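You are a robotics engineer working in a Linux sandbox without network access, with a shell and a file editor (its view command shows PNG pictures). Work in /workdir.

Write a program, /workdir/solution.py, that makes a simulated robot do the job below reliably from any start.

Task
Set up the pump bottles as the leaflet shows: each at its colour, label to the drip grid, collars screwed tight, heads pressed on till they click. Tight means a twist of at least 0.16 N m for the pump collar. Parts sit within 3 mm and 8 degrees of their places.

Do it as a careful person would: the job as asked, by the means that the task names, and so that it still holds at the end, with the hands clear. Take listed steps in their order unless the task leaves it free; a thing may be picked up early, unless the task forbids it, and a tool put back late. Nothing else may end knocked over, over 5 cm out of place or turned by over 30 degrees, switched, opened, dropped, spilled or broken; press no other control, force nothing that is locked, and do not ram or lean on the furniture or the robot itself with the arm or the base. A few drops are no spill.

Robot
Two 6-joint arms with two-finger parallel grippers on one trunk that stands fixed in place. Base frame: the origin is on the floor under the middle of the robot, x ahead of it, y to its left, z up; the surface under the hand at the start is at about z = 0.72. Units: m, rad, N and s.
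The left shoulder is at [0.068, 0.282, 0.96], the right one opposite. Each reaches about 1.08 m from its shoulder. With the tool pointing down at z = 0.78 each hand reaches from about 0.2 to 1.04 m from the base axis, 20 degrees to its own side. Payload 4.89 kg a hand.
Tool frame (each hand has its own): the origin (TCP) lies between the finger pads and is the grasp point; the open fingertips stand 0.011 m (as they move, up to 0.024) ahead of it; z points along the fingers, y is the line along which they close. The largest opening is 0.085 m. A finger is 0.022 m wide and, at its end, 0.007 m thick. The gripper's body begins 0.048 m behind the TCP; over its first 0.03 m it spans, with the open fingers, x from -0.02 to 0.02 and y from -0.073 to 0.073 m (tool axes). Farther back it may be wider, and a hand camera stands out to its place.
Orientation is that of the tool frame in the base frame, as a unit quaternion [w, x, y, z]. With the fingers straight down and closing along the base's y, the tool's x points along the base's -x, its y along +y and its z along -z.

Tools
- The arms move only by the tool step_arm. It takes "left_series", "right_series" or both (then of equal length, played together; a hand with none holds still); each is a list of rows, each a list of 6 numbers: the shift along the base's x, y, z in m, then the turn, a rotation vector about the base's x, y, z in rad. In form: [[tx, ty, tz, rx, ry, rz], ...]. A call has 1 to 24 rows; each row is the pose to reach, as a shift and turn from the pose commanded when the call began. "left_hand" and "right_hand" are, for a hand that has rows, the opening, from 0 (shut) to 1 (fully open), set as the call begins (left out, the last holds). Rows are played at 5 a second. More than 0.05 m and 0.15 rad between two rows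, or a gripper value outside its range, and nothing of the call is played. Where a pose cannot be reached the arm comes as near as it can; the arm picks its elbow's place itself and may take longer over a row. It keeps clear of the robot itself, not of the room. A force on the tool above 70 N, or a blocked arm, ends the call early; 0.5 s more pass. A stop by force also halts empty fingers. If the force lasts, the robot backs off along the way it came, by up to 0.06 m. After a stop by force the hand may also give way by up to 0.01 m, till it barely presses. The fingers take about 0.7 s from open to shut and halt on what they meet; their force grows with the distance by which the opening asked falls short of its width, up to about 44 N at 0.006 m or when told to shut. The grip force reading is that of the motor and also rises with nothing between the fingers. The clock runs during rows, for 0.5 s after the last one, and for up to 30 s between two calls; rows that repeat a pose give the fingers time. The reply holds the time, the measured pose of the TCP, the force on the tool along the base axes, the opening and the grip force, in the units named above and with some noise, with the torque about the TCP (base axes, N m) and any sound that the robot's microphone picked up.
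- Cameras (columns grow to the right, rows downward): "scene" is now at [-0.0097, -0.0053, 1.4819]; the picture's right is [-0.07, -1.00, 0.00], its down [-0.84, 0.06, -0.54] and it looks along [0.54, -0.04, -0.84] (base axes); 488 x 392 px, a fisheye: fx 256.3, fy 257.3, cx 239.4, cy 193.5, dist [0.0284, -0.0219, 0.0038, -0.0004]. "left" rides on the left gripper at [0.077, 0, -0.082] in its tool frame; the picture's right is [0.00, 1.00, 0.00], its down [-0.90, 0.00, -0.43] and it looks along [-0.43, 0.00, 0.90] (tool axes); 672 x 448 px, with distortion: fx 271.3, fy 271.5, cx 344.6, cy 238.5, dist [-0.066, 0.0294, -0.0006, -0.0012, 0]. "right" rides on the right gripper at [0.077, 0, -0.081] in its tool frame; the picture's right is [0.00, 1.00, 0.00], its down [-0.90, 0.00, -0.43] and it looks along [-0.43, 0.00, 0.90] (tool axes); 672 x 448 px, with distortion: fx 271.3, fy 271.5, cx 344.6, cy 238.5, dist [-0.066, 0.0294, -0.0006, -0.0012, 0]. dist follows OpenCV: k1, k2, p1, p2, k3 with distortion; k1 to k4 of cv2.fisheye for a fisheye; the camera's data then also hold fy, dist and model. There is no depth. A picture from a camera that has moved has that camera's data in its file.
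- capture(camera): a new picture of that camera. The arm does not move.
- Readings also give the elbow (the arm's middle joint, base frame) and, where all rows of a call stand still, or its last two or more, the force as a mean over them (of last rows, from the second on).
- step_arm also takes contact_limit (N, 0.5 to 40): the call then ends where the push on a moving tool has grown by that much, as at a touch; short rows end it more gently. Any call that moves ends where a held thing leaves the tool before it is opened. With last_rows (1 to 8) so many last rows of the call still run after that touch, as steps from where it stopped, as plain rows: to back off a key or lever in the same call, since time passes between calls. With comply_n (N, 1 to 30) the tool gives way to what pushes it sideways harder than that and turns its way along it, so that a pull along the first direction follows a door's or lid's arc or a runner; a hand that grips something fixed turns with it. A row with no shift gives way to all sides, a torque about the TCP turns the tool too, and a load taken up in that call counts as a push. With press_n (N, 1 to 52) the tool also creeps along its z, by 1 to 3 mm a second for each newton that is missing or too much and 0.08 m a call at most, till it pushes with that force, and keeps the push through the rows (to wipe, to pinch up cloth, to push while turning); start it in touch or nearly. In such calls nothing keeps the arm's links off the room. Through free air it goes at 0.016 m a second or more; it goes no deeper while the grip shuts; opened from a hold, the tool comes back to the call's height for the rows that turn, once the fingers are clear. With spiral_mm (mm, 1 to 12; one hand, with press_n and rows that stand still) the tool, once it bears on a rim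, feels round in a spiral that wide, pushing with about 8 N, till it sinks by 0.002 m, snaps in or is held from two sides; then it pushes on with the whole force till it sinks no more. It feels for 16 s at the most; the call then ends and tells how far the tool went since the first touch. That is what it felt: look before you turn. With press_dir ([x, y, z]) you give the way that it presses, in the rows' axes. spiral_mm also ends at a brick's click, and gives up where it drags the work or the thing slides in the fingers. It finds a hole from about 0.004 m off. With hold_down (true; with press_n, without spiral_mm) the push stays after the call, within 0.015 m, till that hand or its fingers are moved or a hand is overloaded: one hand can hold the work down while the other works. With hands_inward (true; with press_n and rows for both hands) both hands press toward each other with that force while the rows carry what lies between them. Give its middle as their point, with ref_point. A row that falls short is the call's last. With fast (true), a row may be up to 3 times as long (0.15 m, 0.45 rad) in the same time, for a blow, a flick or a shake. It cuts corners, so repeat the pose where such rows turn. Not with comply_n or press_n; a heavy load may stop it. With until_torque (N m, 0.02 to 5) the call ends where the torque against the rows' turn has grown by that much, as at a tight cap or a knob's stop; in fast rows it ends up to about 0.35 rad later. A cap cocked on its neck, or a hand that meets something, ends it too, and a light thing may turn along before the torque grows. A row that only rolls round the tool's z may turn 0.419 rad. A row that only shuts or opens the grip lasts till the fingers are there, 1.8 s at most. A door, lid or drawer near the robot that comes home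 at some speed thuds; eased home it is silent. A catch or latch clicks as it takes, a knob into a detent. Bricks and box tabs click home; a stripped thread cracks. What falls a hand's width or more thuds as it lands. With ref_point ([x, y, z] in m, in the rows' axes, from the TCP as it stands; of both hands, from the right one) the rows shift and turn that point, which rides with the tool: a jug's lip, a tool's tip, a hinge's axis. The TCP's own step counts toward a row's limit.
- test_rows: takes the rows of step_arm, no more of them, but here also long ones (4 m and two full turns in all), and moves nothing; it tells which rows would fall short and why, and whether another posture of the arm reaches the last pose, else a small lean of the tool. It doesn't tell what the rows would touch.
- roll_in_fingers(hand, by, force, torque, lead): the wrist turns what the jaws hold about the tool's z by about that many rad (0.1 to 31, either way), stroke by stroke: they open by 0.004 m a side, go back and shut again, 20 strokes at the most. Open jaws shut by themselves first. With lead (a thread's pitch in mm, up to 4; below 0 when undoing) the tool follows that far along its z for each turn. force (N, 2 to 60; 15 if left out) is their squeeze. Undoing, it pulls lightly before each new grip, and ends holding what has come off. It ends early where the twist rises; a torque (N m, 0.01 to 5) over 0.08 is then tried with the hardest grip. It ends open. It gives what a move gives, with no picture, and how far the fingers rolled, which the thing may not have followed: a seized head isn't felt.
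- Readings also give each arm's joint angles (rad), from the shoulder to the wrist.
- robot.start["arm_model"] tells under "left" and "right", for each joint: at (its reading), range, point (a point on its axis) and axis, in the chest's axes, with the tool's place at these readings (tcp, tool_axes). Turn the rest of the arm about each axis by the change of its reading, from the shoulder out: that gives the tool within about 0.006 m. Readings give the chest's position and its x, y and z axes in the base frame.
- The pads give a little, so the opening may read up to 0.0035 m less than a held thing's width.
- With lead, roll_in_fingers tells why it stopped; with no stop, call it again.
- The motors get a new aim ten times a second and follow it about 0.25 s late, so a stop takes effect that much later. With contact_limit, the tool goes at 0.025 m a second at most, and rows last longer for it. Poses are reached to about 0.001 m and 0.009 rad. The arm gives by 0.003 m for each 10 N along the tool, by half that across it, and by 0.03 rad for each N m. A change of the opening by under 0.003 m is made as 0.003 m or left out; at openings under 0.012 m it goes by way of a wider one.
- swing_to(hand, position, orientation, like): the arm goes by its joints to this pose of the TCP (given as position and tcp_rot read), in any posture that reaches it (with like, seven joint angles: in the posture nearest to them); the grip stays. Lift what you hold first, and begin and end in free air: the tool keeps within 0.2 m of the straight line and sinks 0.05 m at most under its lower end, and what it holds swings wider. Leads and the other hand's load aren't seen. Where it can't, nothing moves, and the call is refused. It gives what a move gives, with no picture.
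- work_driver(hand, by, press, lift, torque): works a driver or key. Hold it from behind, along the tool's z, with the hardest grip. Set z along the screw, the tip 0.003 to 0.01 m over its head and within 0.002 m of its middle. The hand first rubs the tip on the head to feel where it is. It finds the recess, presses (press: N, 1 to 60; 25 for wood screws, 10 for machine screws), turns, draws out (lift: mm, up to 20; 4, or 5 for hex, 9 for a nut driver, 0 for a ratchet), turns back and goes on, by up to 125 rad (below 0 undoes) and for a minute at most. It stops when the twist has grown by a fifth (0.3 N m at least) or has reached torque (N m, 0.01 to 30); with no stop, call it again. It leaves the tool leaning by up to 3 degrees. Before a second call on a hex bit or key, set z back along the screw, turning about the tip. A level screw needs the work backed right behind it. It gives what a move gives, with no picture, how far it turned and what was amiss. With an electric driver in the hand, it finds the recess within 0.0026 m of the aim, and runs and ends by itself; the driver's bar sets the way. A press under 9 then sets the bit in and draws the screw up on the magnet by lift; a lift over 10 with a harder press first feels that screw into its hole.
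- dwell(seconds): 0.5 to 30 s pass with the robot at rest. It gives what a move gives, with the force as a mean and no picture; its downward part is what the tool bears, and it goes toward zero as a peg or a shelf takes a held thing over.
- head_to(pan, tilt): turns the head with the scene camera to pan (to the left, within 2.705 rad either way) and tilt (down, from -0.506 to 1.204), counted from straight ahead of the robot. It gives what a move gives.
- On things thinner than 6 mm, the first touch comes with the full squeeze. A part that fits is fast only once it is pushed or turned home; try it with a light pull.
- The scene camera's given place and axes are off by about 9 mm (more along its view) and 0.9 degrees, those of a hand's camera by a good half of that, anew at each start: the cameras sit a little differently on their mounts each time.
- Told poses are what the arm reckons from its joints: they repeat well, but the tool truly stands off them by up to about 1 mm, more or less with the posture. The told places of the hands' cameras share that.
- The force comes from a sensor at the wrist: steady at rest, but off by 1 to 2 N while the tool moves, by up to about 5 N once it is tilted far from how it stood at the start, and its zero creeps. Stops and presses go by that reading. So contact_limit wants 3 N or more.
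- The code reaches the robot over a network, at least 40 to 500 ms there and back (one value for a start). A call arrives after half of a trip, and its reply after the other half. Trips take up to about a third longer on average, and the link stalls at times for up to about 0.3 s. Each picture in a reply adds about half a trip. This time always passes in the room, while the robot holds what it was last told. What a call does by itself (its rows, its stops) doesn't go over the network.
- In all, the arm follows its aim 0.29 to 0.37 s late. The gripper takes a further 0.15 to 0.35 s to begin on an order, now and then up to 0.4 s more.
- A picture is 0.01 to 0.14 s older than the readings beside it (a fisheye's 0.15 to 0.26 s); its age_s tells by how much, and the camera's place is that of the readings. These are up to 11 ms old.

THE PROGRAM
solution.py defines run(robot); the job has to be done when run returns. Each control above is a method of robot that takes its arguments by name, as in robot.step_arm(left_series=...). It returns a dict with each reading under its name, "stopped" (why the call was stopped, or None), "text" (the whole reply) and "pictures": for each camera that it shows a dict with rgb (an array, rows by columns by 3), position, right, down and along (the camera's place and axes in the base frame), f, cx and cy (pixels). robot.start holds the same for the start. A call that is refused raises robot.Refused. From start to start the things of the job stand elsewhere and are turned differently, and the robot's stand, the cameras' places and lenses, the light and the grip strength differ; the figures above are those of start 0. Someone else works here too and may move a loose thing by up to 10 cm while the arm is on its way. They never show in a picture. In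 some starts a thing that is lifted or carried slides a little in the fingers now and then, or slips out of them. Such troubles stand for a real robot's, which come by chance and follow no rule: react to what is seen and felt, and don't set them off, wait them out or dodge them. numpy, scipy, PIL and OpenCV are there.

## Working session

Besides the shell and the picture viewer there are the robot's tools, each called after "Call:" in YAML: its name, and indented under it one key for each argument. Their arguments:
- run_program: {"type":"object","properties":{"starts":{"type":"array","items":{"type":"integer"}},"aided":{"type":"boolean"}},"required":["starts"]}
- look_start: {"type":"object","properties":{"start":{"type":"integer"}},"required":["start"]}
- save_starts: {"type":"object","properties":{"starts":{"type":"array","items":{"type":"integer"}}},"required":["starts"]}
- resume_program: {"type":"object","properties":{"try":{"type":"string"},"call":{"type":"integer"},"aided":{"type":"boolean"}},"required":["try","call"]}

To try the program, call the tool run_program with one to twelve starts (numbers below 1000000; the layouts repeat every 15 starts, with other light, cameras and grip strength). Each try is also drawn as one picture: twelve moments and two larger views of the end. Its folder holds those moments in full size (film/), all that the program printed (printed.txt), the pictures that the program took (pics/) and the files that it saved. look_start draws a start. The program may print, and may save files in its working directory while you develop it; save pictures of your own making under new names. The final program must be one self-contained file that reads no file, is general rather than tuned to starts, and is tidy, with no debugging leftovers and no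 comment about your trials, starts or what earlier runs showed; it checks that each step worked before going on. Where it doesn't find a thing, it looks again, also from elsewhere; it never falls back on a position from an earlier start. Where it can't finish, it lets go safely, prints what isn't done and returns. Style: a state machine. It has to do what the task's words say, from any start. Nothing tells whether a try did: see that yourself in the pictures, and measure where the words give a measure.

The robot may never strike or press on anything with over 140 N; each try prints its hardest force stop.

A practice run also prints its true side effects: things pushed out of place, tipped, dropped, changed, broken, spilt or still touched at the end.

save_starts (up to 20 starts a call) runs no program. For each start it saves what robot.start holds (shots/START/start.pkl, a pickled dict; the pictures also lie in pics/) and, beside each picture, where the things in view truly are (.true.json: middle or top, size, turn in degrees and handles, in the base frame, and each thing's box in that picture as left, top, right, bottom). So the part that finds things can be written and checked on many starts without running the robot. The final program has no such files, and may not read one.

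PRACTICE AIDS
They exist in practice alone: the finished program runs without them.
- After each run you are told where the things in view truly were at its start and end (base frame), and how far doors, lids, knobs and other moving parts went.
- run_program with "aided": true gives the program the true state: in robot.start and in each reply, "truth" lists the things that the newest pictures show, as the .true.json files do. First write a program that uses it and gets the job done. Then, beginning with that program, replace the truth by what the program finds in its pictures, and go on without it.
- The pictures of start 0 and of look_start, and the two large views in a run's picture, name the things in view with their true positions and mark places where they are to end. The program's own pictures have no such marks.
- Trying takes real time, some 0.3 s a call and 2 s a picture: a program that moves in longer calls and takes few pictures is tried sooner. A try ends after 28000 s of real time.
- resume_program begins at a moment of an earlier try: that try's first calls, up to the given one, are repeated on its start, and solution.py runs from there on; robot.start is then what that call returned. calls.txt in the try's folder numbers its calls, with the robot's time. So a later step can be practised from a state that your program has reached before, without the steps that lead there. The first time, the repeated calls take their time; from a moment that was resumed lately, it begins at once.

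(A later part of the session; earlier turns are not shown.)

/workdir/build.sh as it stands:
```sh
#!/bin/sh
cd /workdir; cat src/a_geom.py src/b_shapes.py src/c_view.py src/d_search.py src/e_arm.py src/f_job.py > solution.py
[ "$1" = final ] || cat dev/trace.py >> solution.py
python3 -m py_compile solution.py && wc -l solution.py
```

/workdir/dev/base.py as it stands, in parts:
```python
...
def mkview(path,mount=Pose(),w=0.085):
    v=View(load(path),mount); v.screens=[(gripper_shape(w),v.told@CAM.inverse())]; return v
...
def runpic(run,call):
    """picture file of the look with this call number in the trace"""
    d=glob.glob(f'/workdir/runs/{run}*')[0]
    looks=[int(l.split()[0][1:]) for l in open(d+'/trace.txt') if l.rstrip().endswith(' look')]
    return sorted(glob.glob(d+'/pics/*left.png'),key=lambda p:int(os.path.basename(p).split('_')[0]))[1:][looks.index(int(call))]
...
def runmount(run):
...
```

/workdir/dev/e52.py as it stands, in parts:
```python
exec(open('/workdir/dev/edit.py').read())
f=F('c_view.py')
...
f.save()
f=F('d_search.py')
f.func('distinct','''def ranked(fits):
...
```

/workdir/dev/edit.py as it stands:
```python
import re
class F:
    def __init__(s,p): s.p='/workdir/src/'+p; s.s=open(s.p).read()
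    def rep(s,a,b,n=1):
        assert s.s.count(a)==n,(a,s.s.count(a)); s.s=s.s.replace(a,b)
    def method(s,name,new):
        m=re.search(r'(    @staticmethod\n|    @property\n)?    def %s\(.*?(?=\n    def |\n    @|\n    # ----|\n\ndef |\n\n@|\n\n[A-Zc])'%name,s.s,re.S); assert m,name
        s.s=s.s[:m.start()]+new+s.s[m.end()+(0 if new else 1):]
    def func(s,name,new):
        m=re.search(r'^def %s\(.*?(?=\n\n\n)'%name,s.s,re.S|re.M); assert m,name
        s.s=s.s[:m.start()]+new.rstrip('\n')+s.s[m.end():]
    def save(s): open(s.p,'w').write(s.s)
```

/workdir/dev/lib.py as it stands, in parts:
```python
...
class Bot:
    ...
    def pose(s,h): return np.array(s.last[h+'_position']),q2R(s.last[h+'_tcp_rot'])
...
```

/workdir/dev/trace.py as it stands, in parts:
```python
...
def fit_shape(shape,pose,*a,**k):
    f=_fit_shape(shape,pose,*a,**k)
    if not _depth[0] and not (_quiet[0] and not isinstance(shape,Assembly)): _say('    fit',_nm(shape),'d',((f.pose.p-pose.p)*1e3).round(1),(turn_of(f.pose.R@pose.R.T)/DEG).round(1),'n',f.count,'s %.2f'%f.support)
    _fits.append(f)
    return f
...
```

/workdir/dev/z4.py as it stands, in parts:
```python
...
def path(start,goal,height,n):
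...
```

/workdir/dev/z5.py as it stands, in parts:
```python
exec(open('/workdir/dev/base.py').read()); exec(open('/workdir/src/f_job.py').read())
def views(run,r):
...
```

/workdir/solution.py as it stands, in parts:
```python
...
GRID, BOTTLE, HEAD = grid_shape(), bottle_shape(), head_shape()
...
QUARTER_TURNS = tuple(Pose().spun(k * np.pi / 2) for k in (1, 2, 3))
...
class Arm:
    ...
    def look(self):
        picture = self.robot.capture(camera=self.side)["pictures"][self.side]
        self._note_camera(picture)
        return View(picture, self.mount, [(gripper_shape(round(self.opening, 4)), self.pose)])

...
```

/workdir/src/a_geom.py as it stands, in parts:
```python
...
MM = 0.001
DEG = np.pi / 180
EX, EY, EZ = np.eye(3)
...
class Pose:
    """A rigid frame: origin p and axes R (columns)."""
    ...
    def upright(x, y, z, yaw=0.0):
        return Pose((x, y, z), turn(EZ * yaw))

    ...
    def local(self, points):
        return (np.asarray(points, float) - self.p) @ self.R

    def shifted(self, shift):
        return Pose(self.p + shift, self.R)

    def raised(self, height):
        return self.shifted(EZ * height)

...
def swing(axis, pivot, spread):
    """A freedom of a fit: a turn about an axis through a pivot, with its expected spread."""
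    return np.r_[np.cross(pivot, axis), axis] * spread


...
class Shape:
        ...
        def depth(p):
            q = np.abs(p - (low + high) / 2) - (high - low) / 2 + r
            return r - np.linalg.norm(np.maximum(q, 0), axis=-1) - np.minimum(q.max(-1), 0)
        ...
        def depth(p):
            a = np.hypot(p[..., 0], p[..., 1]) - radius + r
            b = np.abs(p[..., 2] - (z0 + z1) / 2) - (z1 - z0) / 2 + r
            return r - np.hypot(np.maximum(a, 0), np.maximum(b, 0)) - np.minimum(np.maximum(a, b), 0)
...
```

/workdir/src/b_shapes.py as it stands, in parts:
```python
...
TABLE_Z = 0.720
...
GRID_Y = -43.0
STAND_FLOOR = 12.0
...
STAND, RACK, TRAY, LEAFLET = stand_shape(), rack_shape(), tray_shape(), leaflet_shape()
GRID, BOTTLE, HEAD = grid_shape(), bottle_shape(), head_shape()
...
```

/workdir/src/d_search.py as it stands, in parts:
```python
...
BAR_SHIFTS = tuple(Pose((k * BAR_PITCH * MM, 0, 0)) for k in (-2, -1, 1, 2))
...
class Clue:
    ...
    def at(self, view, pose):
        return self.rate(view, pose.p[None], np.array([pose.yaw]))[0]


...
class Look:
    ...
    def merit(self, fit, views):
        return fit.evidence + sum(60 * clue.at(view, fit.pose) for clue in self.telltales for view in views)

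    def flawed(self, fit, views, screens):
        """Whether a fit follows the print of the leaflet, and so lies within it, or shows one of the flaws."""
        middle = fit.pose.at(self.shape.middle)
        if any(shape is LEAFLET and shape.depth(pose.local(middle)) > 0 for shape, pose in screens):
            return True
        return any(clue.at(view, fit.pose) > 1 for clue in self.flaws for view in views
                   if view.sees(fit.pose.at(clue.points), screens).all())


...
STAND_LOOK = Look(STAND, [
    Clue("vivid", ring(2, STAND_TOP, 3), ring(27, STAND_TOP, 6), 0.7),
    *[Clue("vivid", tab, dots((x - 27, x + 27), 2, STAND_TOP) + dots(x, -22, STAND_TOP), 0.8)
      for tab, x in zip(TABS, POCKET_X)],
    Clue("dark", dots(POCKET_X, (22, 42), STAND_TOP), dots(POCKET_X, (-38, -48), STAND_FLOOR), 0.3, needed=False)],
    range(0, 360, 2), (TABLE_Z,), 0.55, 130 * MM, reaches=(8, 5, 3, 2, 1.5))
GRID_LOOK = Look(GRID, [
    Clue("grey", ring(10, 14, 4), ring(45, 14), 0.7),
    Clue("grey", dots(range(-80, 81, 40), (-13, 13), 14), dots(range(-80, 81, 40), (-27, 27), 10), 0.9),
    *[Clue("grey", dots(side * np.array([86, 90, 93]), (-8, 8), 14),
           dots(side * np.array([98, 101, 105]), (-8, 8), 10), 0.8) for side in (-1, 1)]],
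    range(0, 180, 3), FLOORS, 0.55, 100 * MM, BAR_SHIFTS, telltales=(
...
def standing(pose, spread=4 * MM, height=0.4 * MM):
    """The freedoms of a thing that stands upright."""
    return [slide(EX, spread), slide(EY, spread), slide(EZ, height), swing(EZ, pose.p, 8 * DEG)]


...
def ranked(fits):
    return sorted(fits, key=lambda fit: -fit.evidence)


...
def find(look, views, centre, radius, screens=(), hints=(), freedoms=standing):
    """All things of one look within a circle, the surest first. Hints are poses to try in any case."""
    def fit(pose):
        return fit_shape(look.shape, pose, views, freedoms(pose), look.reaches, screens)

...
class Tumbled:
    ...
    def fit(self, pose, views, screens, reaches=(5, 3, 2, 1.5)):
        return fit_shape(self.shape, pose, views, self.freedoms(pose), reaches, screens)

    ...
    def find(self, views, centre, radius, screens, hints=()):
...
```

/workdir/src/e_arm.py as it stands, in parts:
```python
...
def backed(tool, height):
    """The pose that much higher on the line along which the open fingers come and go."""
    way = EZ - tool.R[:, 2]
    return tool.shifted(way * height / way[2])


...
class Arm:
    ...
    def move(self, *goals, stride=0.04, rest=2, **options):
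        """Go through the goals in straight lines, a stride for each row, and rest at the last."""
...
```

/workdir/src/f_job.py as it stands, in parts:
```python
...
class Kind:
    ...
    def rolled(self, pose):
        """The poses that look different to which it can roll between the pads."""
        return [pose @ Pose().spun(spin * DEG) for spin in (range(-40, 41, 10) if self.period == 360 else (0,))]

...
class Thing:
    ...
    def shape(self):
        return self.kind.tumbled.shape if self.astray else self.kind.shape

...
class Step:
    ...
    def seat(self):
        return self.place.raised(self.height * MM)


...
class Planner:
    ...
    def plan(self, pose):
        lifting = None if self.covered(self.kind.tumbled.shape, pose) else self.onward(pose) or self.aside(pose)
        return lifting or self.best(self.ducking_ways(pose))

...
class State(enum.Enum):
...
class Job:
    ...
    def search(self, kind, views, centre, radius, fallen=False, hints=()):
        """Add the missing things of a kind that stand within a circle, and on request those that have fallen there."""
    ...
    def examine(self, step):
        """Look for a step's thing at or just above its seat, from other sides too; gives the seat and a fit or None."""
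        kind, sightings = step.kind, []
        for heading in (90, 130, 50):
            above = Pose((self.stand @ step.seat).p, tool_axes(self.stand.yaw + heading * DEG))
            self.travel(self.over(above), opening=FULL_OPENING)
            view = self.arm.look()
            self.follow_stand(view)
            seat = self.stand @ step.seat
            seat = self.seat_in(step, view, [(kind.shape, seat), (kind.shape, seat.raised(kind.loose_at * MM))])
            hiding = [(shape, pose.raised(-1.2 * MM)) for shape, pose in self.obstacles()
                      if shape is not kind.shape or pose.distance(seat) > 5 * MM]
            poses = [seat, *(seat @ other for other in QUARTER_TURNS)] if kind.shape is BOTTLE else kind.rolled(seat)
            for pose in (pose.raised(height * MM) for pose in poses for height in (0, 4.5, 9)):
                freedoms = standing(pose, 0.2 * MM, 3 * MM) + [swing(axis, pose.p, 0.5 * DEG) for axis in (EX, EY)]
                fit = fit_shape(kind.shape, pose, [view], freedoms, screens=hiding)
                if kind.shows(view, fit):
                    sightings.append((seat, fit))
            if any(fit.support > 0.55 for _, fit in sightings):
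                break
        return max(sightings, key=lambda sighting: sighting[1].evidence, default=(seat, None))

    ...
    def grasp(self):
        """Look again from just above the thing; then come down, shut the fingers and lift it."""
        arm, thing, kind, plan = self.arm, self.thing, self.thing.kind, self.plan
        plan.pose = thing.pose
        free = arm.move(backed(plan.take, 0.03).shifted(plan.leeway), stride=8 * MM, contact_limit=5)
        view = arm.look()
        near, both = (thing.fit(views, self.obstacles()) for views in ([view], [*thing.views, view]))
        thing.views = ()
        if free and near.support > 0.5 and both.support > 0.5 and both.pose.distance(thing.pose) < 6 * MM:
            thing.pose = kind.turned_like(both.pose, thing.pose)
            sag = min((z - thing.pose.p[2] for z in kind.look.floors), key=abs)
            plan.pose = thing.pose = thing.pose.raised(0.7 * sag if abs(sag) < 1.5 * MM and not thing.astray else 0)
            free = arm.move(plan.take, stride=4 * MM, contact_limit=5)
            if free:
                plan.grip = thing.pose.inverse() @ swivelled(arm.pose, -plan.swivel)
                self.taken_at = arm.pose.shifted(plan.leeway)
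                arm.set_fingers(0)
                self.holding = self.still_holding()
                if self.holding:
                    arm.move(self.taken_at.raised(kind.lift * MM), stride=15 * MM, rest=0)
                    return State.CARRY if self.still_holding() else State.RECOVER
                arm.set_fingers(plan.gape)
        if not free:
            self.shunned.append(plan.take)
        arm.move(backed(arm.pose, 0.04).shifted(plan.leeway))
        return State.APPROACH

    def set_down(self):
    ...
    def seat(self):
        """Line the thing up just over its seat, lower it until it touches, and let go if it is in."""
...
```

View /workdir/dev/g15.png

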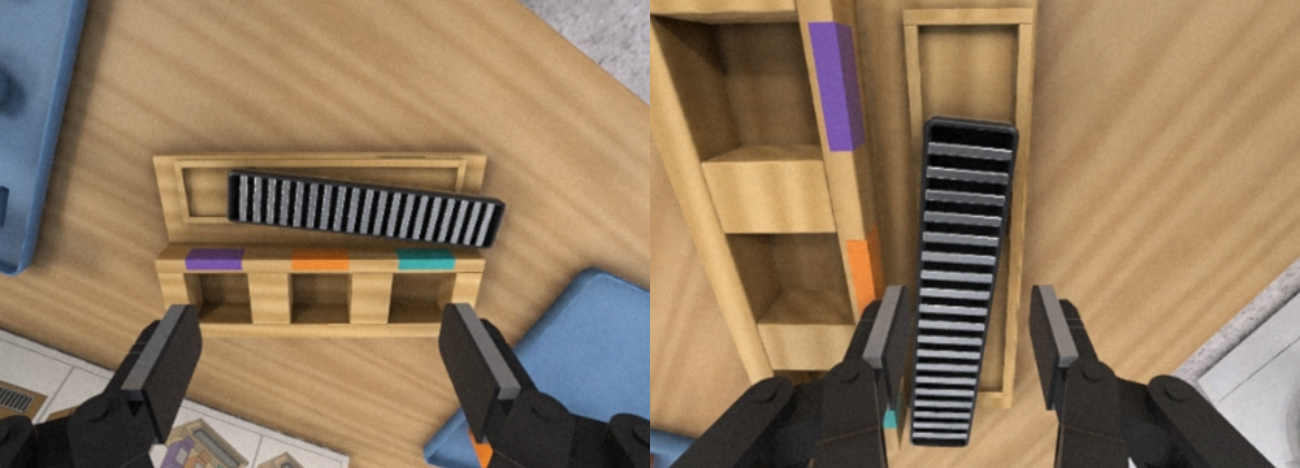

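```bash
cd /workdir && python3 - <<'E'
exec(open('dev/edit.py').read())
f=F('d_search.py')
f.rep('''        """Whether a fit follows the print of the leaflet, and so lies within it, or shows one of the flaws."""
        middle = fit.pose.at(self.shape.middle)
        if any(shape is LEAFLET and shape.depth(pose.local(middle)) > 0 for shape, pose in screens):
''','''        """Whether a fit lies within the leaflet or the stand, where nothing can be, or shows one of the flaws."""
        middle = fit.pose.at(self.shape.middle)
        if any(shape in (LEAFLET, STAND) and shape.depth(pose.local(middle)) > 0 for shape, pose in screens):
''')
f.save()
f=F('f_job.py')
f.rep('''        arm.move(backed(arm.pose, 0.04).shifted(plan.leeway))
        return State.APPROACH
''','''        arm.move(backed(arm.pose, 0.04).shifted(plan.leeway))
        return State.APPROACH if self.visits[State.GRASP] == 1 else State.LOOK_AROUND
''')
f.save()
E
cat > dev/z6.py <<'E'
exec(open('/workdir/dev/base.py').read()); exec(open('/workdir/src/f_job.py').read())
from multiprocessing import Pool
def one(run):
    T=open(f'/workdir/runs/{run}/trace.txt').read().split('\n'); m=runmount(run); out=[]
    s=re.search(r'find STAND\+0 \S+ \[ *(\S+) +(\S+) +\S+ *\] y(\S+)','\n'.join(T))
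    for i,l in enumerate(T):
        if l.startswith('    exam GRID d'):
            c=[int(x.split()[0][1:]) for x in T[:i] if x.endswith(' look')][-1]; v=mkview(runpic(run,c),m)
            st=find(STAND_LOOK,[v],np.array([float(s[1]),float(s[2]),720])*MM,0.15,hints=[Pose.upright(float(s[1])*MM,float(s[2])*MM,TABLE_Z,float(s[3])*DEG)])
            if not st: out.append('nostand'); continue
            stand=Pose.upright(*st[0].pose.p,st[0].pose.yaw); seat=stand@Pose(np.array([0,GRID_Y,STAND_FLOOR])*MM); r=[]
            for o in (Pose(),*BAR_SHIFTS):
                fs=[]
                for h in (0,4.5,9):
                    p=(seat@o).raised(h*MM)
                    fs.append(fit_shape(GRID,p,[v],standing(p,0.2*MM,3*MM)+[swing(a,p.p,0.5*DEG) for a in (EX,EY)],screens=[(STAND,stand.raised(-1.2*MM))]))
                f=ranked(fs)[0]; r.append((round(f.evidence),round(GRID_LOOK.merit(f,[v])),round(f.support,2)))
            out.append('%s ev+%d merit+%d s%.2f'%(c,r[0][0]-max(x[0] for x in r[1:]),r[0][1]-max(x[1] for x in r[1:]),r[0][2]))
    return run,out
if __name__=='__main__':
    runs=[os.path.basename(d) for d in sorted(glob.glob('/workdir/runs/06[35]_*'))]+['068_start15']
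    with Pool(4) as p:
        for r in p.imap(one,runs): print(*r,flush=True)
E
nproc; OMP_NUM_THREADS=1 timeout 500 python3 dev/z6.py
```

```text
2
063_start112 ['38 ev+10 merit+20 s0.93', '465 ev+8 merit+27 s0.96']
063_start113 ['38 ev+10 merit+14 s0.94', '454 ev+18 merit+30 s0.90']
063_start114 ['38 ev+12 merit+25 s0.93', '435 ev+9 merit+25 s0.91']
063_start115 ['38 ev+12 merit+20 s0.89', '431 ev+13 merit+33 s0.88']
063_start116 ['38 ev+16 merit+24 s0.92', '497 ev+9 merit+31 s0.95']
063_start117 ['59 ev+15 merit+24 s0.97', '518 ev+12 merit+24 s0.95']
063_start118 ['38 ev+14 merit+24 s0.93', '467 ev+12 merit+40 s0.93']
063_start119 ['38 ev+10 merit+16 s0.88', '443 ev+15 merit+20 s0.91']
063_start120 ['38 ev+14 merit+14 s0.84', '461 ev+15 merit+30 s0.88']
063_start121 ['38 ev+15 merit+21 s0.92', '483 ev+20 merit+29 s0.94']
063_start122 ['38 ev+10 merit+17 s0.90', '498 ev+10 merit+26 s0.91']
063_start123 ['38 ev+12 merit+16 s0.90', '445 ev+18 merit+28 s0.96']
065_start124 ['50 ev+7 merit+16 s0.95', '452 ev+12 merit+22 s0.96']
065_start125 ['39 ev+13 merit+19 s0.96', '435 ev+12 merit+30 s0.97']
065_start126 ['38 ev+11 merit+12 s0.96', '487 ev+17 merit+30 s0.90']
065_start127 ['38 ev+16 merit+25 s0.99', '515 ev+14 merit+22 s0.97']
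065_start128 []
065_start129 ['38 ev+16 merit+16 s0.93', '460 ev+16 merit+29 s0.98']
065_start130 ['38 ev+14 merit+19 s0.90', '447 ev+12 merit+22 s0.93']
065_start131 ['38 ev+16 merit+23 s0.94', '486 ev+14 merit+34 s0.95']
065_start132 ['38 ev+9 merit+11 s0.91', '451 ev+11 merit+24 s0.96']
065_start133 ['54 ev+14 merit+16 s0.94', '474 ev+11 merit+21 s0.96']
065_start134 ['38 ev+7 merit+12 s0.85', '457 ev+14 merit+30 s0.87']
065_start135 ['36 ev+11 merit+21 s0.92', '467 ev+13 merit+37 s0.96']
068_start15 ['35 ev+-14 merit+-5 s0.56', '128 ev+6 merit+8 s0.89', '130 ev+6 merit+10 s0.88']
```

```bash
cd /workdir && python3 - <<'E'
exec(open('dev/edit.py').read())
f=F('f_job.py')
f.rep('''            poses = [seat, *(seat @ other for other in QUARTER_TURNS)] if kind.shape is BOTTLE else kind.rolled(seat)
''','''            alike = [seat @ other for other in kind.look.lookalikes]
            poses = [seat, *alike] if alike else kind.rolled(seat)
''')
f.save()
E
./build.sh final && awk 'length>120{print FILENAME": "FNR}' solution.py; python3 -m pyflakes solution.py 2>&1 | head; cp -r src backup/src_069; ./build.sh; grep -c "forced drop" solution.py
```

```text
2131 solution.py
python3.13: No module named pyflakes
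2201 solution.py
0
```

Call:
run_program:
  starts: [136,137,138,139,140,141,142,143,144,145,146,147]

```text
start 136: the program ran to its end; ended at 1124 s after 463 calls; force stops 0; side effects: none; picture: runs/069_start136/film.png
truly, at the start (base frame, m): bamboo bottle stand middle [0.684, 0.075, 0.74], turned -117.0 degrees; teal bottle middle [0.966, 0.252, 0.781], turned -133.0 degrees; pump insert middle [0.603, -0.136, 0.786], turned -135.0 degrees; orange bottle middle [0.916, 0.199, 0.781], turned -133.0 degrees; pump insert middle [0.557, -0.182, 0.786], turned -135.0 degrees; purple bottle middle [1.016, 0.304, 0.781], turned -133.0 degrees; pump insert middle [0.511, -0.228, 0.786], turned -135.0 degrees; drip grid middle [0.905, 0.334, 0.731], turned 45.0 degrees; pump collar middle [0.542, -0.07, 0.732], turned -135.0 degrees; pump head middle [0.485, -0.014, 0.733], turned -135.0 degrees; pump collar middle [0.494, -0.119, 0.732], turned -135.0 degrees; pump head middle [0.437, -0.062, 0.733], turned -135.0 degrees; pump collar middle [0.446, -0.167, 0.732], turned -135.0 degrees; pump head middle [0.389, -0.11, 0.733], turned -135.0 degrees; pump parts tray middle [0.497, -0.122, 0.766], turned -135.0 degrees; pump bottle leaflet middle [0.954, -0.131, 0.853], turned -128.0 degrees
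truly, at the end (base frame, m): bamboo bottle stand middle [0.684, 0.075, 0.74], turned -117.0 degrees; teal bottle middle [0.747, 0.127, 0.789], turned -119.0 degrees; pump insert middle [0.747, 0.127, 0.819], turned -127.0 degrees; orange bottle middle [0.713, 0.06, 0.789], turned -119.0 degrees; pump insert middle [0.712, 0.061, 0.819], turned -132.0 degrees; purple bottle middle [0.678, -0.006, 0.789], turned -119.0 degrees; pump insert middle [0.678, -0.007, 0.819], turned -122.0 degrees; drip grid middle [0.646, 0.095, 0.739], turned 63.0 degrees; pump collar middle [0.747, 0.127, 0.842], turned -141.0 degrees; pump head middle [0.738, 0.132, 0.877], turned -119.0 degrees; pump collar middle [0.713, 0.06, 0.842], turned -127.0 degrees; pump head middle [0.704, 0.065, 0.877], turned -119.0 degrees; pump collar middle [0.678, -0.006, 0.842], turned -127.0 degrees; pump head middle [0.67, -0.002, 0.877], turned -119.0 degrees; pump parts tray middle [0.497, -0.122, 0.766], turned -135.0 degrees; pump bottle leaflet middle [0.954, -0.131, 0.853], turned -128.0 degrees
The pump bottles are set up.

start 137: the program ran to its end; ended at 1201 s after 519 calls; force stops 0; side effects: none; picture: runs/069_start137/film.png
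truly, at the start (base frame, m): bamboo bottle stand middle [0.734, 0.083, 0.74], turned -115.0 degrees; teal bottle middle [1.036, 0.275, 0.781], turned -139.0 degrees; pump insert middle [0.604, -0.139, 0.786], turned -137.0 degrees; orange bottle middle [0.981, 0.227, 0.781], turned -139.0 degrees; pump insert middle [0.556, -0.183, 0.786], turned -137.0 degrees; purple bottle middle [1.091, 0.322, 0.781], turned -139.0 degrees; pump insert middle [0.509, -0.227, 0.786], turned -137.0 degrees; drip grid middle [0.957, 0.365, 0.731], turned -139.0 degrees; pump collar middle [0.545, -0.071, 0.732], turned -137.0 degrees; pump head middle [0.491, -0.013, 0.733], turned -137.0 degrees; pump collar middle [0.557, -0.124, 0.732], turned 130.0 degrees; pump head middle [0.441, -0.059, 0.733], turned -137.0 degrees; pump collar middle [0.445, -0.164, 0.732], turned -137.0 degrees; pump head middle [0.391, -0.105, 0.733], turned -137.0 degrees; pump parts tray middle [0.499, -0.121, 0.766], turned -137.0 degrees; pump bottle leaflet middle [0.963, -0.143, 0.853], turned -138.0 degrees
truly, at the end (base frame, m): bamboo bottle stand middle [0.735, 0.083, 0.74], turned -116.0 degrees; teal bottle middle [0.796, 0.137, 0.789], turned -117.0 degrees; pump insert middle [0.796, 0.137, 0.819], turned -135.0 degrees; orange bottle middle [0.763, 0.069, 0.789], turned -117.0 degrees; pump insert middle [0.764, 0.07, 0.819], turned -132.0 degrees; purple bottle middle [0.731, 0.002, 0.789], turned -117.0 degrees; pump insert middle [0.731, 0.001, 0.819], turned -131.0 degrees; drip grid middle [0.696, 0.102, 0.739], turned -115.0 degrees; pump collar middle [0.796, 0.137, 0.842], turned -141.0 degrees; pump head middle [0.788, 0.141, 0.878], turned -118.0 degrees; pump collar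 middle [0.731, 0.002, 0.842], turned 139.0 degrees; pump head middle [0.755, 0.074, 0.877], turned -117.0 degrees; pump collar middle [0.763, 0.069, 0.842], turned -127.0 degrees; pump head middle [0.722, 0.006, 0.877], turned -117.0 degrees; pump bottle leaflet middle [0.963, -0.143, 0.853], turned -138.0 degrees; pump parts tray middle [0.499, -0.121, 0.766], turned -137.0 degrees
Interrupted in GRASP: stopped in row 3 (left hand): the held thing left the tool; the commanded pose is now the measured one
The pump bottles are set up.

start 138: the program ran to its end; ended at 946 s after 470 calls; force stops 0; side effects: none; picture: runs/069_start138/film.png
truly, at the start (base frame, m): bamboo bottle stand middle [0.767, 0.151, 0.74], turned -136.0 degrees; teal bottle middle [1.069, 0.352, 0.781], turned -134.0 degrees; pump insert middle [0.674, -0.062, 0.786], turned -132.0 degrees; orange bottle middle [1.018, 0.3, 0.781], turned -134.0 degrees; pump insert middle [0.631, -0.11, 0.786], turned -132.0 degrees; purple bottle middle [1.119, 0.405, 0.781], turned -134.0 degrees; pump insert middle [0.588, -0.159, 0.786], turned -132.0 degrees; drip grid middle [0.983, 0.436, 0.731], turned -134.0 degrees; pump collar middle [0.609, 0.001, 0.732], turned -132.0 degrees; pump head middle [0.55, 0.053, 0.733], turned -132.0 degrees; pump collar middle [0.565, -0.029, 0.732], turned -21.0 degrees; pump head middle [0.504, 0.003, 0.733], turned -132.0 degrees; pump collar middle [0.519, -0.101, 0.732], turned -132.0 degrees; pump head middle [0.459, -0.048, 0.733], turned -132.0 degrees; pump parts tray middle [0.568, -0.054, 0.766], turned -132.0 degrees
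truly, at the end (base frame, m): bamboo bottle stand middle [0.767, 0.151, 0.74], turned -136.0 degrees; teal bottle middle [0.843, 0.18, 0.789], turned -138.0 degrees; pump insert middle [0.789, 0.128, 0.819], turned -153.0 degrees; orange bottle middle [0.789, 0.128, 0.789], turned -138.0 degrees; pump insert middle [0.843, 0.18, 0.819], turned -107.0 degrees; purple bottle middle [0.735, 0.076, 0.789], turned -138.0 degrees; pump insert middle [0.735, 0.076, 0.819], turned -135.0 degrees; drip grid middle [0.737, 0.182, 0.739], turned -136.0 degrees; pump collar middle [0.789, 0.128, 0.842], turned -159.0 degrees; pump head middle [0.782, 0.135, 0.877], turned -139.0 degrees; pump collar middle [0.843, 0.18, 0.842], turned -62.0 degrees; pump head middle [0.837, 0.187, 0.877], turned -138.0 degrees; pump collar middle [0.735, 0.076, 0.842], turned -141.0 degrees; pump head middle [0.728, 0.083, 0.877], turned -138.0 degrees; pump parts tray middle [0.567, -0.053, 0.766], turned -132.0 degrees; pump bottle leaflet middle [1.042, -0.012, 0.853], turned -127.0 degrees
The pump bottles are set up.

start 139: the program ran to its end; ended at 1168 s after 451 calls; force stops 0; side effects: none; picture: runs/069_start139/film.png
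truly, at the start (base frame, m): bamboo bottle stand middle [0.706, 0.196, 0.74], turned -118.0 degrees; teal bottle middle [0.953, 0.365, 0.781], turned -130.0 degrees; pump insert middle [0.565, -0.034, 0.786], turned -137.0 degrees; orange bottle middle [0.907, 0.309, 0.781], turned -130.0 degrees; pump insert middle [0.517, -0.079, 0.786], turned -137.0 degrees; purple bottle middle [1.0, 0.421, 0.781], turned -130.0 degrees; pump insert middle [0.47, -0.123, 0.786], turned -137.0 degrees; drip grid middle [0.861, 0.442, 0.731], turned -130.0 degrees; pump collar middle [0.506, 0.034, 0.732], turned -137.0 degrees; pump head middle [0.452, 0.092, 0.733], turned -137.0 degrees; pump collar middle [0.456, -0.012, 0.732], turned -137.0 degrees; pump head middle [0.402, 0.046, 0.733], turned -137.0 degrees; pump collar middle [0.406, -0.059, 0.732], turned -137.0 degrees; pump head middle [0.352, 0.0, 0.733], turned -137.0 degrees; pump parts tray middle [0.46, -0.016, 0.766], turned -137.0 degrees; pump bottle leaflet middle [0.868, -0.035, 0.853], turned -139.0 degrees
truly, at the end (base frame, m): bamboo bottle stand middle [0.706, 0.196, 0.74], turned -118.0 degrees; teal bottle middle [0.769, 0.247, 0.789], turned -120.0 degrees; pump insert middle [0.734, 0.181, 0.819], turned -131.0 degrees; orange bottle middle [0.734, 0.181, 0.789], turned -120.0 degrees; pump insert middle [0.77, 0.248, 0.819], turned -141.0 degrees; purple bottle middle [0.699, 0.115, 0.789], turned -120.0 degrees; pump insert middle [0.699, 0.115, 0.819], turned -123.0 degrees; drip grid middle [0.668, 0.217, 0.739], turned -118.0 degrees; pump collar middle [0.734, 0.181, 0.842], turned -145.0 degrees; pump head middle [0.726, 0.186, 0.877], turned -120.0 degrees; pump collar middle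 [0.769, 0.247, 0.842], turned -144.0 degrees; pump head middle [0.761, 0.252, 0.877], turned -120.0 degrees; pump collar middle [0.699, 0.115, 0.842], turned -131.0 degrees; pump head middle [0.691, 0.12, 0.877], turned -120.0 degrees; pump bottle leaflet middle [0.868, -0.035, 0.853], turned -139.0 degrees; pump parts tray middle [0.46, -0.016, 0.766], turned -137.0 degrees
The pump bottles are set up.

start 140: the program ran to its end; ended at 1121 s after 483 calls; force stops 0; side effects: none; picture: runs/069_start140/film.png
truly, at the start (base frame, m): bamboo bottle stand middle [0.704, 0.101, 0.74], turned -143.0 degrees; teal bottle middle [0.963, 0.247, 0.781], turned -140.0 degrees; pump insert middle [0.599, -0.129, 0.786], turned -133.0 degrees; orange bottle middle [0.908, 0.2, 0.781], turned -140.0 degrees; pump insert middle [0.555, -0.177, 0.786], turned -133.0 degrees; purple bottle middle [1.019, 0.294, 0.781], turned -140.0 degrees; pump insert middle [0.51, -0.224, 0.786], turned -133.0 degrees; drip grid middle [0.902, 0.334, 0.731], turned -104.0 degrees; pump collar middle [0.534, -0.066, 0.732], turned -133.0 degrees; pump head middle [0.476, -0.012, 0.733], turned -133.0 degrees; pump collar middle [0.488, -0.116, 0.732], turned -133.0 degrees; pump head middle [0.43, -0.062, 0.733], turned -133.0 degrees; pump collar middle [0.442, -0.166, 0.732], turned -133.0 degrees; pump head middle [0.384, -0.112, 0.733], turned -133.0 degrees; pump parts tray middle [0.492, -0.119, 0.766], turned -133.0 degrees; pump bottle leaflet middle [0.963, -0.073, 0.853], turned -136.0 degrees
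truly, at the end (base frame, m): bamboo bottle stand middle [0.704, 0.101, 0.74], turned -143.0 degrees; teal bottle middle [0.783, 0.121, 0.789], turned -145.0 degrees; pump insert middle [0.783, 0.121, 0.819], turned -158.0 degrees; orange bottle middle [0.723, 0.076, 0.789], turned -145.0 degrees; pump insert middle [0.723, 0.076, 0.819], turned -143.0 degrees; purple bottle middle [0.663, 0.031, 0.789], turned -145.0 degrees; pump insert middle [0.663, 0.031, 0.819], turned -143.0 degrees; drip grid middle [0.679, 0.136, 0.739], turned 37.0 degrees; pump collar middle [0.783, 0.121, 0.842], turned -165.0 degrees; pump head middle [0.778, 0.128, 0.877], turned -144.0 degrees; pump collar middle [0.723, 0.076, 0.842], turned -150.0 degrees; pump head middle [0.718, 0.083, 0.877], turned -145.0 degrees; pump collar middle [0.663, 0.031, 0.842], turned -150.0 degrees; pump head middle [0.658, 0.039, 0.877], turned -146.0 degrees; pump parts tray middle [0.492, -0.119, 0.766], turned -133.0 degrees; pump bottle leaflet middle [0.963, -0.073, 0.853], turned -136.0 degrees
The pump bottles are set up.

start 141: the program ran to its end; ended at 949 s after 466 calls; force stops 0; side effects: none; picture: runs/069_start141/film.png
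truly, at the start (base frame, m): bamboo bottle stand middle [0.724, 0.122, 0.74], turned -122.0 degrees; teal bottle middle [0.976, 0.267, 0.781], turned -138.0 degrees; pump insert middle [0.6, -0.131, 0.786], turned -133.0 degrees; orange bottle middle [0.921, 0.219, 0.781], turned -138.0 degrees; pump insert middle [0.556, -0.179, 0.786], turned -133.0 degrees; purple bottle middle [1.03, 0.316, 0.781], turned -138.0 degrees; pump insert middle [0.512, -0.227, 0.786], turned -133.0 degrees; drip grid middle [0.896, 0.357, 0.731], turned -138.0 degrees; pump collar middle [0.536, -0.068, 0.732], turned -133.0 degrees; pump head middle [0.477, -0.014, 0.733], turned -133.0 degrees; pump collar middle [0.49, -0.118, 0.732], turned -133.0 degrees; pump head middle [0.431, -0.064, 0.733], turned -133.0 degrees; pump collar middle [0.444, -0.168, 0.732], turned -133.0 degrees; pump head middle [0.385, -0.115, 0.733], turned -133.0 degrees; pump parts tray middle [0.493, -0.122, 0.766], turned -133.0 degrees; empty bottle tray middle [0.936, 0.312, 0.728], turned -138.0 degrees
truly, at the end (base frame, m): bamboo bottle stand middle [0.724, 0.122, 0.74], turned -122.0 degrees; teal bottle middle [0.791, 0.169, 0.789], turned -124.0 degrees; pump insert middle [0.791, 0.169, 0.819], turned -136.0 degrees; orange bottle middle [0.751, 0.105, 0.789], turned -124.0 degrees; pump insert middle [0.751, 0.105, 0.819], turned -123.0 degrees; purple bottle middle [0.711, 0.042, 0.789], turned -124.0 degrees; pump insert middle [0.711, 0.041, 0.819], turned -122.0 degrees; drip grid middle [0.687, 0.146, 0.739], turned -122.0 degrees; pump collar middle [0.791, 0.169, 0.842], turned -130.0 degrees; pump head middle [0.783, 0.174, 0.877], turned -124.0 degrees; pump collar middle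 [0.751, 0.105, 0.842], turned -134.0 degrees; pump head middle [0.743, 0.111, 0.877], turned -125.0 degrees; pump collar middle [0.711, 0.042, 0.842], turned -129.0 degrees; pump head middle [0.702, 0.047, 0.877], turned -124.0 degrees; pump bottle leaflet middle [0.967, -0.129, 0.853], turned -132.0 degrees; pump parts tray middle [0.493, -0.122, 0.766], turned -133.0 degrees
The pump bottles are set up.

start 142: the program ran to its end; ended at 1151 s after 518 calls; force stops 0; side effects: none; picture: runs/069_start142/film.png
truly, at the start (base frame, m): bamboo bottle stand middle [0.769, 0.067, 0.74], turned -127.0 degrees; teal bottle middle [1.027, 0.215, 0.781], turned -136.0 degrees; pump insert middle [0.64, -0.167, 0.786], turned -131.0 degrees; orange bottle middle [0.974, 0.165, 0.781], turned -136.0 degrees; pump insert middle [0.598, -0.216, 0.786], turned -131.0 degrees; purple bottle middle [1.079, 0.266, 0.781], turned -136.0 degrees; pump insert middle [0.555, -0.265, 0.786], turned -131.0 degrees; drip grid middle [0.943, 0.302, 0.731], turned -136.0 degrees; pump collar middle [0.575, -0.106, 0.732], turned -131.0 degrees; pump head middle [0.515, -0.054, 0.733], turned -131.0 degrees; pump collar middle [0.53, -0.157, 0.732], turned -131.0 degrees; pump head middle [0.47, -0.105, 0.733], turned -131.0 degrees; pump collar middle [0.485, -0.209, 0.732], turned -131.0 degrees; pump head middle [0.425, -0.156, 0.733], turned -131.0 degrees; pump parts tray middle [0.534, -0.161, 0.766], turned -131.0 degrees
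truly, at the end (base frame, m): bamboo bottle stand middle [0.769, 0.067, 0.74], turned -127.0 degrees; teal bottle middle [0.84, 0.107, 0.789], turned -129.0 degrees; pump insert middle [0.84, 0.107, 0.819], turned -143.0 degrees; orange bottle middle [0.795, 0.047, 0.789], turned -129.0 degrees; pump insert middle [0.795, 0.048, 0.819], turned -114.0 degrees; purple bottle middle [0.75, -0.012, 0.789], turned -129.0 degrees; pump insert middle [0.75, -0.013, 0.819], turned -127.0 degrees; drip grid middle [0.735, 0.093, 0.739], turned -127.0 degrees; pump collar middle [0.84, 0.107, 0.842], turned -151.0 degrees; pump head middle [0.833, 0.113, 0.877], turned -131.0 degrees; pump collar middle [0.795, 0.047, 0.842], turned -128.0 degrees; pump head middle [0.788, 0.054, 0.877], turned -130.0 degrees; pump collar middle [0.75, -0.012, 0.842], turned -123.0 degrees; pump head middle [0.742, -0.007, 0.877], turned -130.0 degrees; pump bottle leaflet middle [0.986, -0.138, 0.853], turned -130.0 degrees; pump parts tray middle [0.534, -0.161, 0.766], turned -131.0 degrees
The pump bottles are set up.

start 143: the program ran to its end; ended at 1028 s after 467 calls; force stops 0; side effects: none; picture: runs/069_start143/film.png
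truly, at the start (base frame, m): bamboo bottle stand middle [0.669, 0.125, 0.74], turned -101.0 degrees; teal bottle middle [0.995, 0.269, 0.781], turned -129.0 degrees; pump insert middle [0.6, -0.139, 0.786], turned -137.0 degrees; orange bottle middle [0.949, 0.212, 0.781], turned -129.0 degrees; pump insert middle [0.552, -0.183, 0.786], turned -137.0 degrees; purple bottle middle [1.04, 0.325, 0.781], turned -129.0 degrees; pump insert middle [0.504, -0.227, 0.786], turned -137.0 degrees; drip grid middle [0.901, 0.344, 0.731], turned -129.0 degrees; pump collar middle [0.541, -0.07, 0.732], turned -137.0 degrees; pump head middle [0.486, -0.012, 0.733], turned -137.0 degrees; pump collar middle [0.514, -0.129, 0.732], turned -79.0 degrees; pump head middle [0.437, -0.058, 0.733], turned -137.0 degrees; pump collar middle [0.441, -0.163, 0.732], turned -137.0 degrees; pump head middle [0.387, -0.105, 0.733], turned -137.0 degrees; pump parts tray middle [0.494, -0.12, 0.766], turned -137.0 degrees; tile sponge middle [1.103, -0.24, 0.997]
truly, at the end (base frame, m): bamboo bottle stand middle [0.669, 0.125, 0.74], turned -101.0 degrees; teal bottle middle [0.715, 0.192, 0.789], turned -103.0 degrees; pump insert middle [0.715, 0.192, 0.819], turned -119.0 degrees; orange bottle middle [0.7, 0.118, 0.789], turned -103.0 degrees; pump insert middle [0.7, 0.118, 0.819], turned -118.0 degrees; purple bottle middle [0.685, 0.045, 0.789], turned -103.0 degrees; pump insert middle [0.685, 0.045, 0.819], turned -106.0 degrees; drip grid middle [0.627, 0.134, 0.739], turned -101.0 degrees; pump collar middle [0.715, 0.192, 0.842], turned -128.0 degrees; pump head middle [0.706, 0.194, 0.877], turned -103.0 degrees; pump collar middle [0.685, 0.045, 0.842], turned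 -56.0 degrees; pump head middle [0.691, 0.12, 0.877], turned -103.0 degrees; pump collar middle [0.7, 0.118, 0.842], turned -114.0 degrees; pump head middle [0.676, 0.048, 0.877], turned -104.0 degrees; pump bottle leaflet middle [0.954, -0.082, 0.853], turned -131.0 degrees; pump parts tray middle [0.494, -0.12, 0.766], turned -137.0 degrees
Interrupted in CARRY: stopped in row 6 (left hand): the held thing left the tool; the commanded pose is now the measured one
The pump bottles are set up.

start 144: the program ran to its end; ended at 1023 s after 462 calls; force stops 0; side effects: none; picture: runs/069_start144/film.png
truly, at the start (base frame, m): bamboo bottle stand middle [0.732, 0.03, 0.74], turned -141.0 degrees; teal bottle middle [1.032, 0.232, 0.781], turned -138.0 degrees; pump insert middle [0.639, -0.172, 0.786], turned -135.0 degrees; orange bottle middle [0.978, 0.183, 0.781], turned -138.0 degrees; pump insert middle [0.593, -0.218, 0.786], turned -135.0 degrees; purple bottle middle [1.086, 0.28, 0.781], turned -138.0 degrees; pump insert middle [0.547, -0.264, 0.786], turned -135.0 degrees; drip grid middle [0.952, 0.321, 0.731], turned -138.0 degrees; pump collar middle [0.577, -0.106, 0.732], turned -135.0 degrees; pump head middle [0.521, -0.05, 0.733], turned -135.0 degrees; pump collar middle [0.529, -0.154, 0.732], turned -135.0 degrees; pump head middle [0.473, -0.098, 0.733], turned -135.0 degrees; pump collar middle [0.481, -0.202, 0.732], turned -135.0 degrees; pump head middle [0.425, -0.146, 0.733], turned -135.0 degrees; pump parts tray middle [0.533, -0.157, 0.766], turned -135.0 degrees
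truly, at the end (base frame, m): bamboo bottle stand middle [0.733, 0.03, 0.74], turned -141.0 degrees; teal bottle middle [0.811, 0.053, 0.789], turned -143.0 degrees; pump insert middle [0.811, 0.053, 0.819], turned -157.0 degrees; orange bottle middle [0.753, 0.005, 0.789], turned -142.0 degrees; pump insert middle [0.753, 0.006, 0.819], turned -137.0 degrees; purple bottle middle [0.694, -0.042, 0.789], turned -142.0 degrees; pump insert middle [0.694, -0.042, 0.819], turned -165.0 degrees; drip grid middle [0.705, 0.064, 0.739], turned 39.0 degrees; pump collar middle [0.811, 0.053, 0.842], turned -164.0 degrees; pump head middle [0.806, 0.06, 0.877], turned -143.0 degrees; pump collar middle [0.753, 0.005, 0.842], turned -150.0 degrees; pump head middle [0.747, 0.013, 0.877], turned -144.0 degrees; pump collar middle [0.694, -0.042, 0.842], turned -150.0 degrees; pump head middle [0.689, -0.035, 0.878], turned -143.0 degrees; pump parts tray middle [0.533, -0.157, 0.766], turned -135.0 degrees; pump bottle leaflet middle [0.994, -0.132, 0.853], turned -140.0 degrees
The pump bottles are set up.

start 145: the program ran to its end; ended at 1039 s after 495 calls; force stops 0; side effects: none; picture: runs/069_start145/film.png
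truly, at the start (base frame, m): bamboo bottle stand middle [0.733, 0.206, 0.74], turned -124.0 degrees; teal bottle middle [0.948, 0.366, 0.781], turned -136.0 degrees; pump insert middle [0.569, -0.032, 0.786], turned -136.0 degrees; orange bottle middle [0.896, 0.316, 0.781], turned -136.0 degrees; pump insert middle [0.523, -0.078, 0.786], turned -136.0 degrees; purple bottle middle [1.001, 0.416, 0.781], turned -136.0 degrees; pump insert middle [0.476, -0.123, 0.786], turned -136.0 degrees; drip grid middle [0.855, 0.434, 0.731], turned -147.0 degrees; pump collar middle [0.509, 0.034, 0.732], turned -136.0 degrees; pump head middle [0.453, 0.091, 0.733], turned -136.0 degrees; pump collar middle [0.46, -0.013, 0.732], turned -136.0 degrees; pump head middle [0.404, 0.044, 0.733], turned -136.0 degrees; pump collar middle [0.411, -0.061, 0.732], turned -136.0 degrees; pump head middle [0.356, -0.004, 0.733], turned -136.0 degrees; pump bottle leaflet middle [0.923, -0.018, 0.853], turned -127.0 degrees; pump parts tray middle [0.463, -0.017, 0.766], turned -136.0 degrees
truly, at the end (base frame, m): bamboo bottle stand middle [0.733, 0.206, 0.74], turned -124.0 degrees; teal bottle middle [0.802, 0.25, 0.789], turned -126.0 degrees; pump insert middle [0.76, 0.189, 0.819], turned -143.0 degrees; orange bottle middle [0.759, 0.188, 0.789], turned -126.0 degrees; pump insert middle [0.801, 0.251, 0.819], turned -140.0 degrees; purple bottle middle [0.717, 0.126, 0.789], turned -126.0 degrees; pump insert middle [0.717, 0.127, 0.819], turned -128.0 degrees; drip grid middle [0.698, 0.231, 0.739], turned -124.0 degrees; pump collar middle [0.759, 0.188, 0.842], turned -149.0 degrees; pump head middle [0.752, 0.194, 0.877], turned -126.0 degrees; pump collar middle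 [0.802, 0.25, 0.842], turned -149.0 degrees; pump head middle [0.794, 0.256, 0.877], turned -126.0 degrees; pump collar middle [0.717, 0.126, 0.842], turned -145.0 degrees; pump head middle [0.71, 0.132, 0.877], turned -125.0 degrees; pump bottle leaflet middle [0.923, -0.018, 0.853], turned -127.0 degrees; pump parts tray middle [0.463, -0.017, 0.766], turned -136.0 degrees
Interrupted in GRASP: stopped in row 3 (left hand): the held thing left the tool; the commanded pose is now the measured one
The pump bottles are set up.

start 146: the program ran to its end; ended at 992 s after 477 calls; force stops 0; side effects: none; picture: runs/069_start146/film.png
truly, at the start (base frame, m): bamboo bottle stand middle [0.776, 0.131, 0.74], turned -151.0 degrees; teal bottle middle [1.063, 0.285, 0.781], turned -124.0 degrees; pump insert middle [0.668, -0.127, 0.786], turned -130.0 degrees; orange bottle middle [1.023, 0.224, 0.781], turned -124.0 degrees; pump insert middle [0.625, -0.177, 0.786], turned -130.0 degrees; purple bottle middle [1.103, 0.345, 0.781], turned -124.0 degrees; pump insert middle [0.583, -0.226, 0.786], turned -130.0 degrees; drip grid middle [0.963, 0.351, 0.731], turned -124.0 degrees; pump collar middle [0.601, -0.066, 0.732], turned -130.0 degrees; pump head middle [0.54, -0.015, 0.733], turned -130.0 degrees; pump collar middle [0.557, -0.118, 0.732], turned -130.0 degrees; pump head middle [0.496, -0.067, 0.733], turned -130.0 degrees; pump collar middle [0.513, -0.17, 0.732], turned -130.0 degrees; pump head middle [0.452, -0.118, 0.733], turned -130.0 degrees; pump parts tray middle [0.561, -0.121, 0.766], turned -130.0 degrees
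truly, at the end (base frame, m): bamboo bottle stand middle [0.776, 0.131, 0.74], turned -151.0 degrees; teal bottle middle [0.857, 0.139, 0.789], turned -153.0 degrees; pump insert middle [0.857, 0.139, 0.819], turned -166.0 degrees; orange bottle middle [0.791, 0.103, 0.789], turned -153.0 degrees; pump insert middle [0.792, 0.103, 0.819], turned -166.0 degrees; purple bottle middle [0.726, 0.067, 0.789], turned -153.0 degrees; pump insert middle [0.726, 0.067, 0.819], turned -149.0 degrees; drip grid middle [0.756, 0.169, 0.739], turned -151.0 degrees; pump collar middle [0.857, 0.139, 0.842], turned -172.0 degrees; pump head middle [0.853, 0.147, 0.877], turned -154.0 degrees; pump collar middle [0.791, 0.103, 0.842], turned -172.0 degrees; pump head middle [0.788, 0.112, 0.877], turned -154.0 degrees; pump collar middle [0.726, 0.067, 0.842], turned -155.0 degrees; pump head middle [0.721, 0.075, 0.877], turned -153.0 degrees; pump parts tray middle [0.561, -0.121, 0.766], turned -130.0 degrees; pump bottle leaflet middle [0.997, -0.128, 0.853], turned -135.0 degrees
The pump bottles are set up.

start 147: the program ran to its end; ended at 983 s after 474 calls; force stops 0; side effects: none; picture: runs/069_start147/film.png
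truly, at the start (base frame, m): bamboo bottle stand middle [0.777, 0.053, 0.74], turned -144.0 degrees; teal bottle middle [0.999, 0.215, 0.781], turned -137.0 degrees; pump insert middle [0.639, -0.172, 0.786], turned -135.0 degrees; orange bottle middle [0.946, 0.166, 0.781], turned -137.0 degrees; pump insert middle [0.593, -0.218, 0.786], turned -135.0 degrees; purple bottle middle [1.053, 0.264, 0.781], turned -137.0 degrees; pump insert middle [0.547, -0.264, 0.786], turned -135.0 degrees; drip grid middle [0.918, 0.303, 0.731], turned -137.0 degrees; pump collar middle [0.577, -0.106, 0.732], turned -135.0 degrees; pump head middle [0.521, -0.05, 0.733], turned -135.0 degrees; pump collar middle [0.529, -0.154, 0.732], turned -135.0 degrees; pump head middle [0.473, -0.098, 0.733], turned -135.0 degrees; pump collar middle [0.481, -0.202, 0.732], turned -135.0 degrees; pump head middle [0.425, -0.146, 0.733], turned -135.0 degrees; pump parts tray middle [0.532, -0.158, 0.766], turned -135.0 degrees; empty bottle tray middle [0.959, 0.259, 0.728], turned -137.0 degrees
truly, at the end (base frame, m): bamboo bottle stand middle [0.777, 0.053, 0.74], turned -144.0 degrees; teal bottle middle [0.857, 0.07, 0.789], turned -146.0 degrees; pump insert middle [0.857, 0.07, 0.819], turned -163.0 degrees; orange bottle middle [0.796, 0.027, 0.789], turned -146.0 degrees; pump insert middle [0.796, 0.027, 0.819], turned -142.0 degrees; purple bottle middle [0.735, -0.017, 0.789], turned -146.0 degrees; pump insert middle [0.735, -0.017, 0.819], turned -148.0 degrees; drip grid middle [0.753, 0.088, 0.739], turned -145.0 degrees; pump collar middle [0.857, 0.07, 0.842], turned -172.0 degrees; pump head middle [0.852, 0.078, 0.877], turned -147.0 degrees; pump collar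 middle [0.796, 0.027, 0.842], turned -153.0 degrees; pump head middle [0.791, 0.035, 0.878], turned -148.0 degrees; pump collar middle [0.735, -0.017, 0.842], turned -154.0 degrees; pump head middle [0.73, -0.009, 0.877], turned -147.0 degrees; pump bottle leaflet middle [1.001, -0.141, 0.853], turned -140.0 degrees; pump parts tray middle [0.532, -0.158, 0.766], turned -135.0 degrees
The pump bottles are set up.
```

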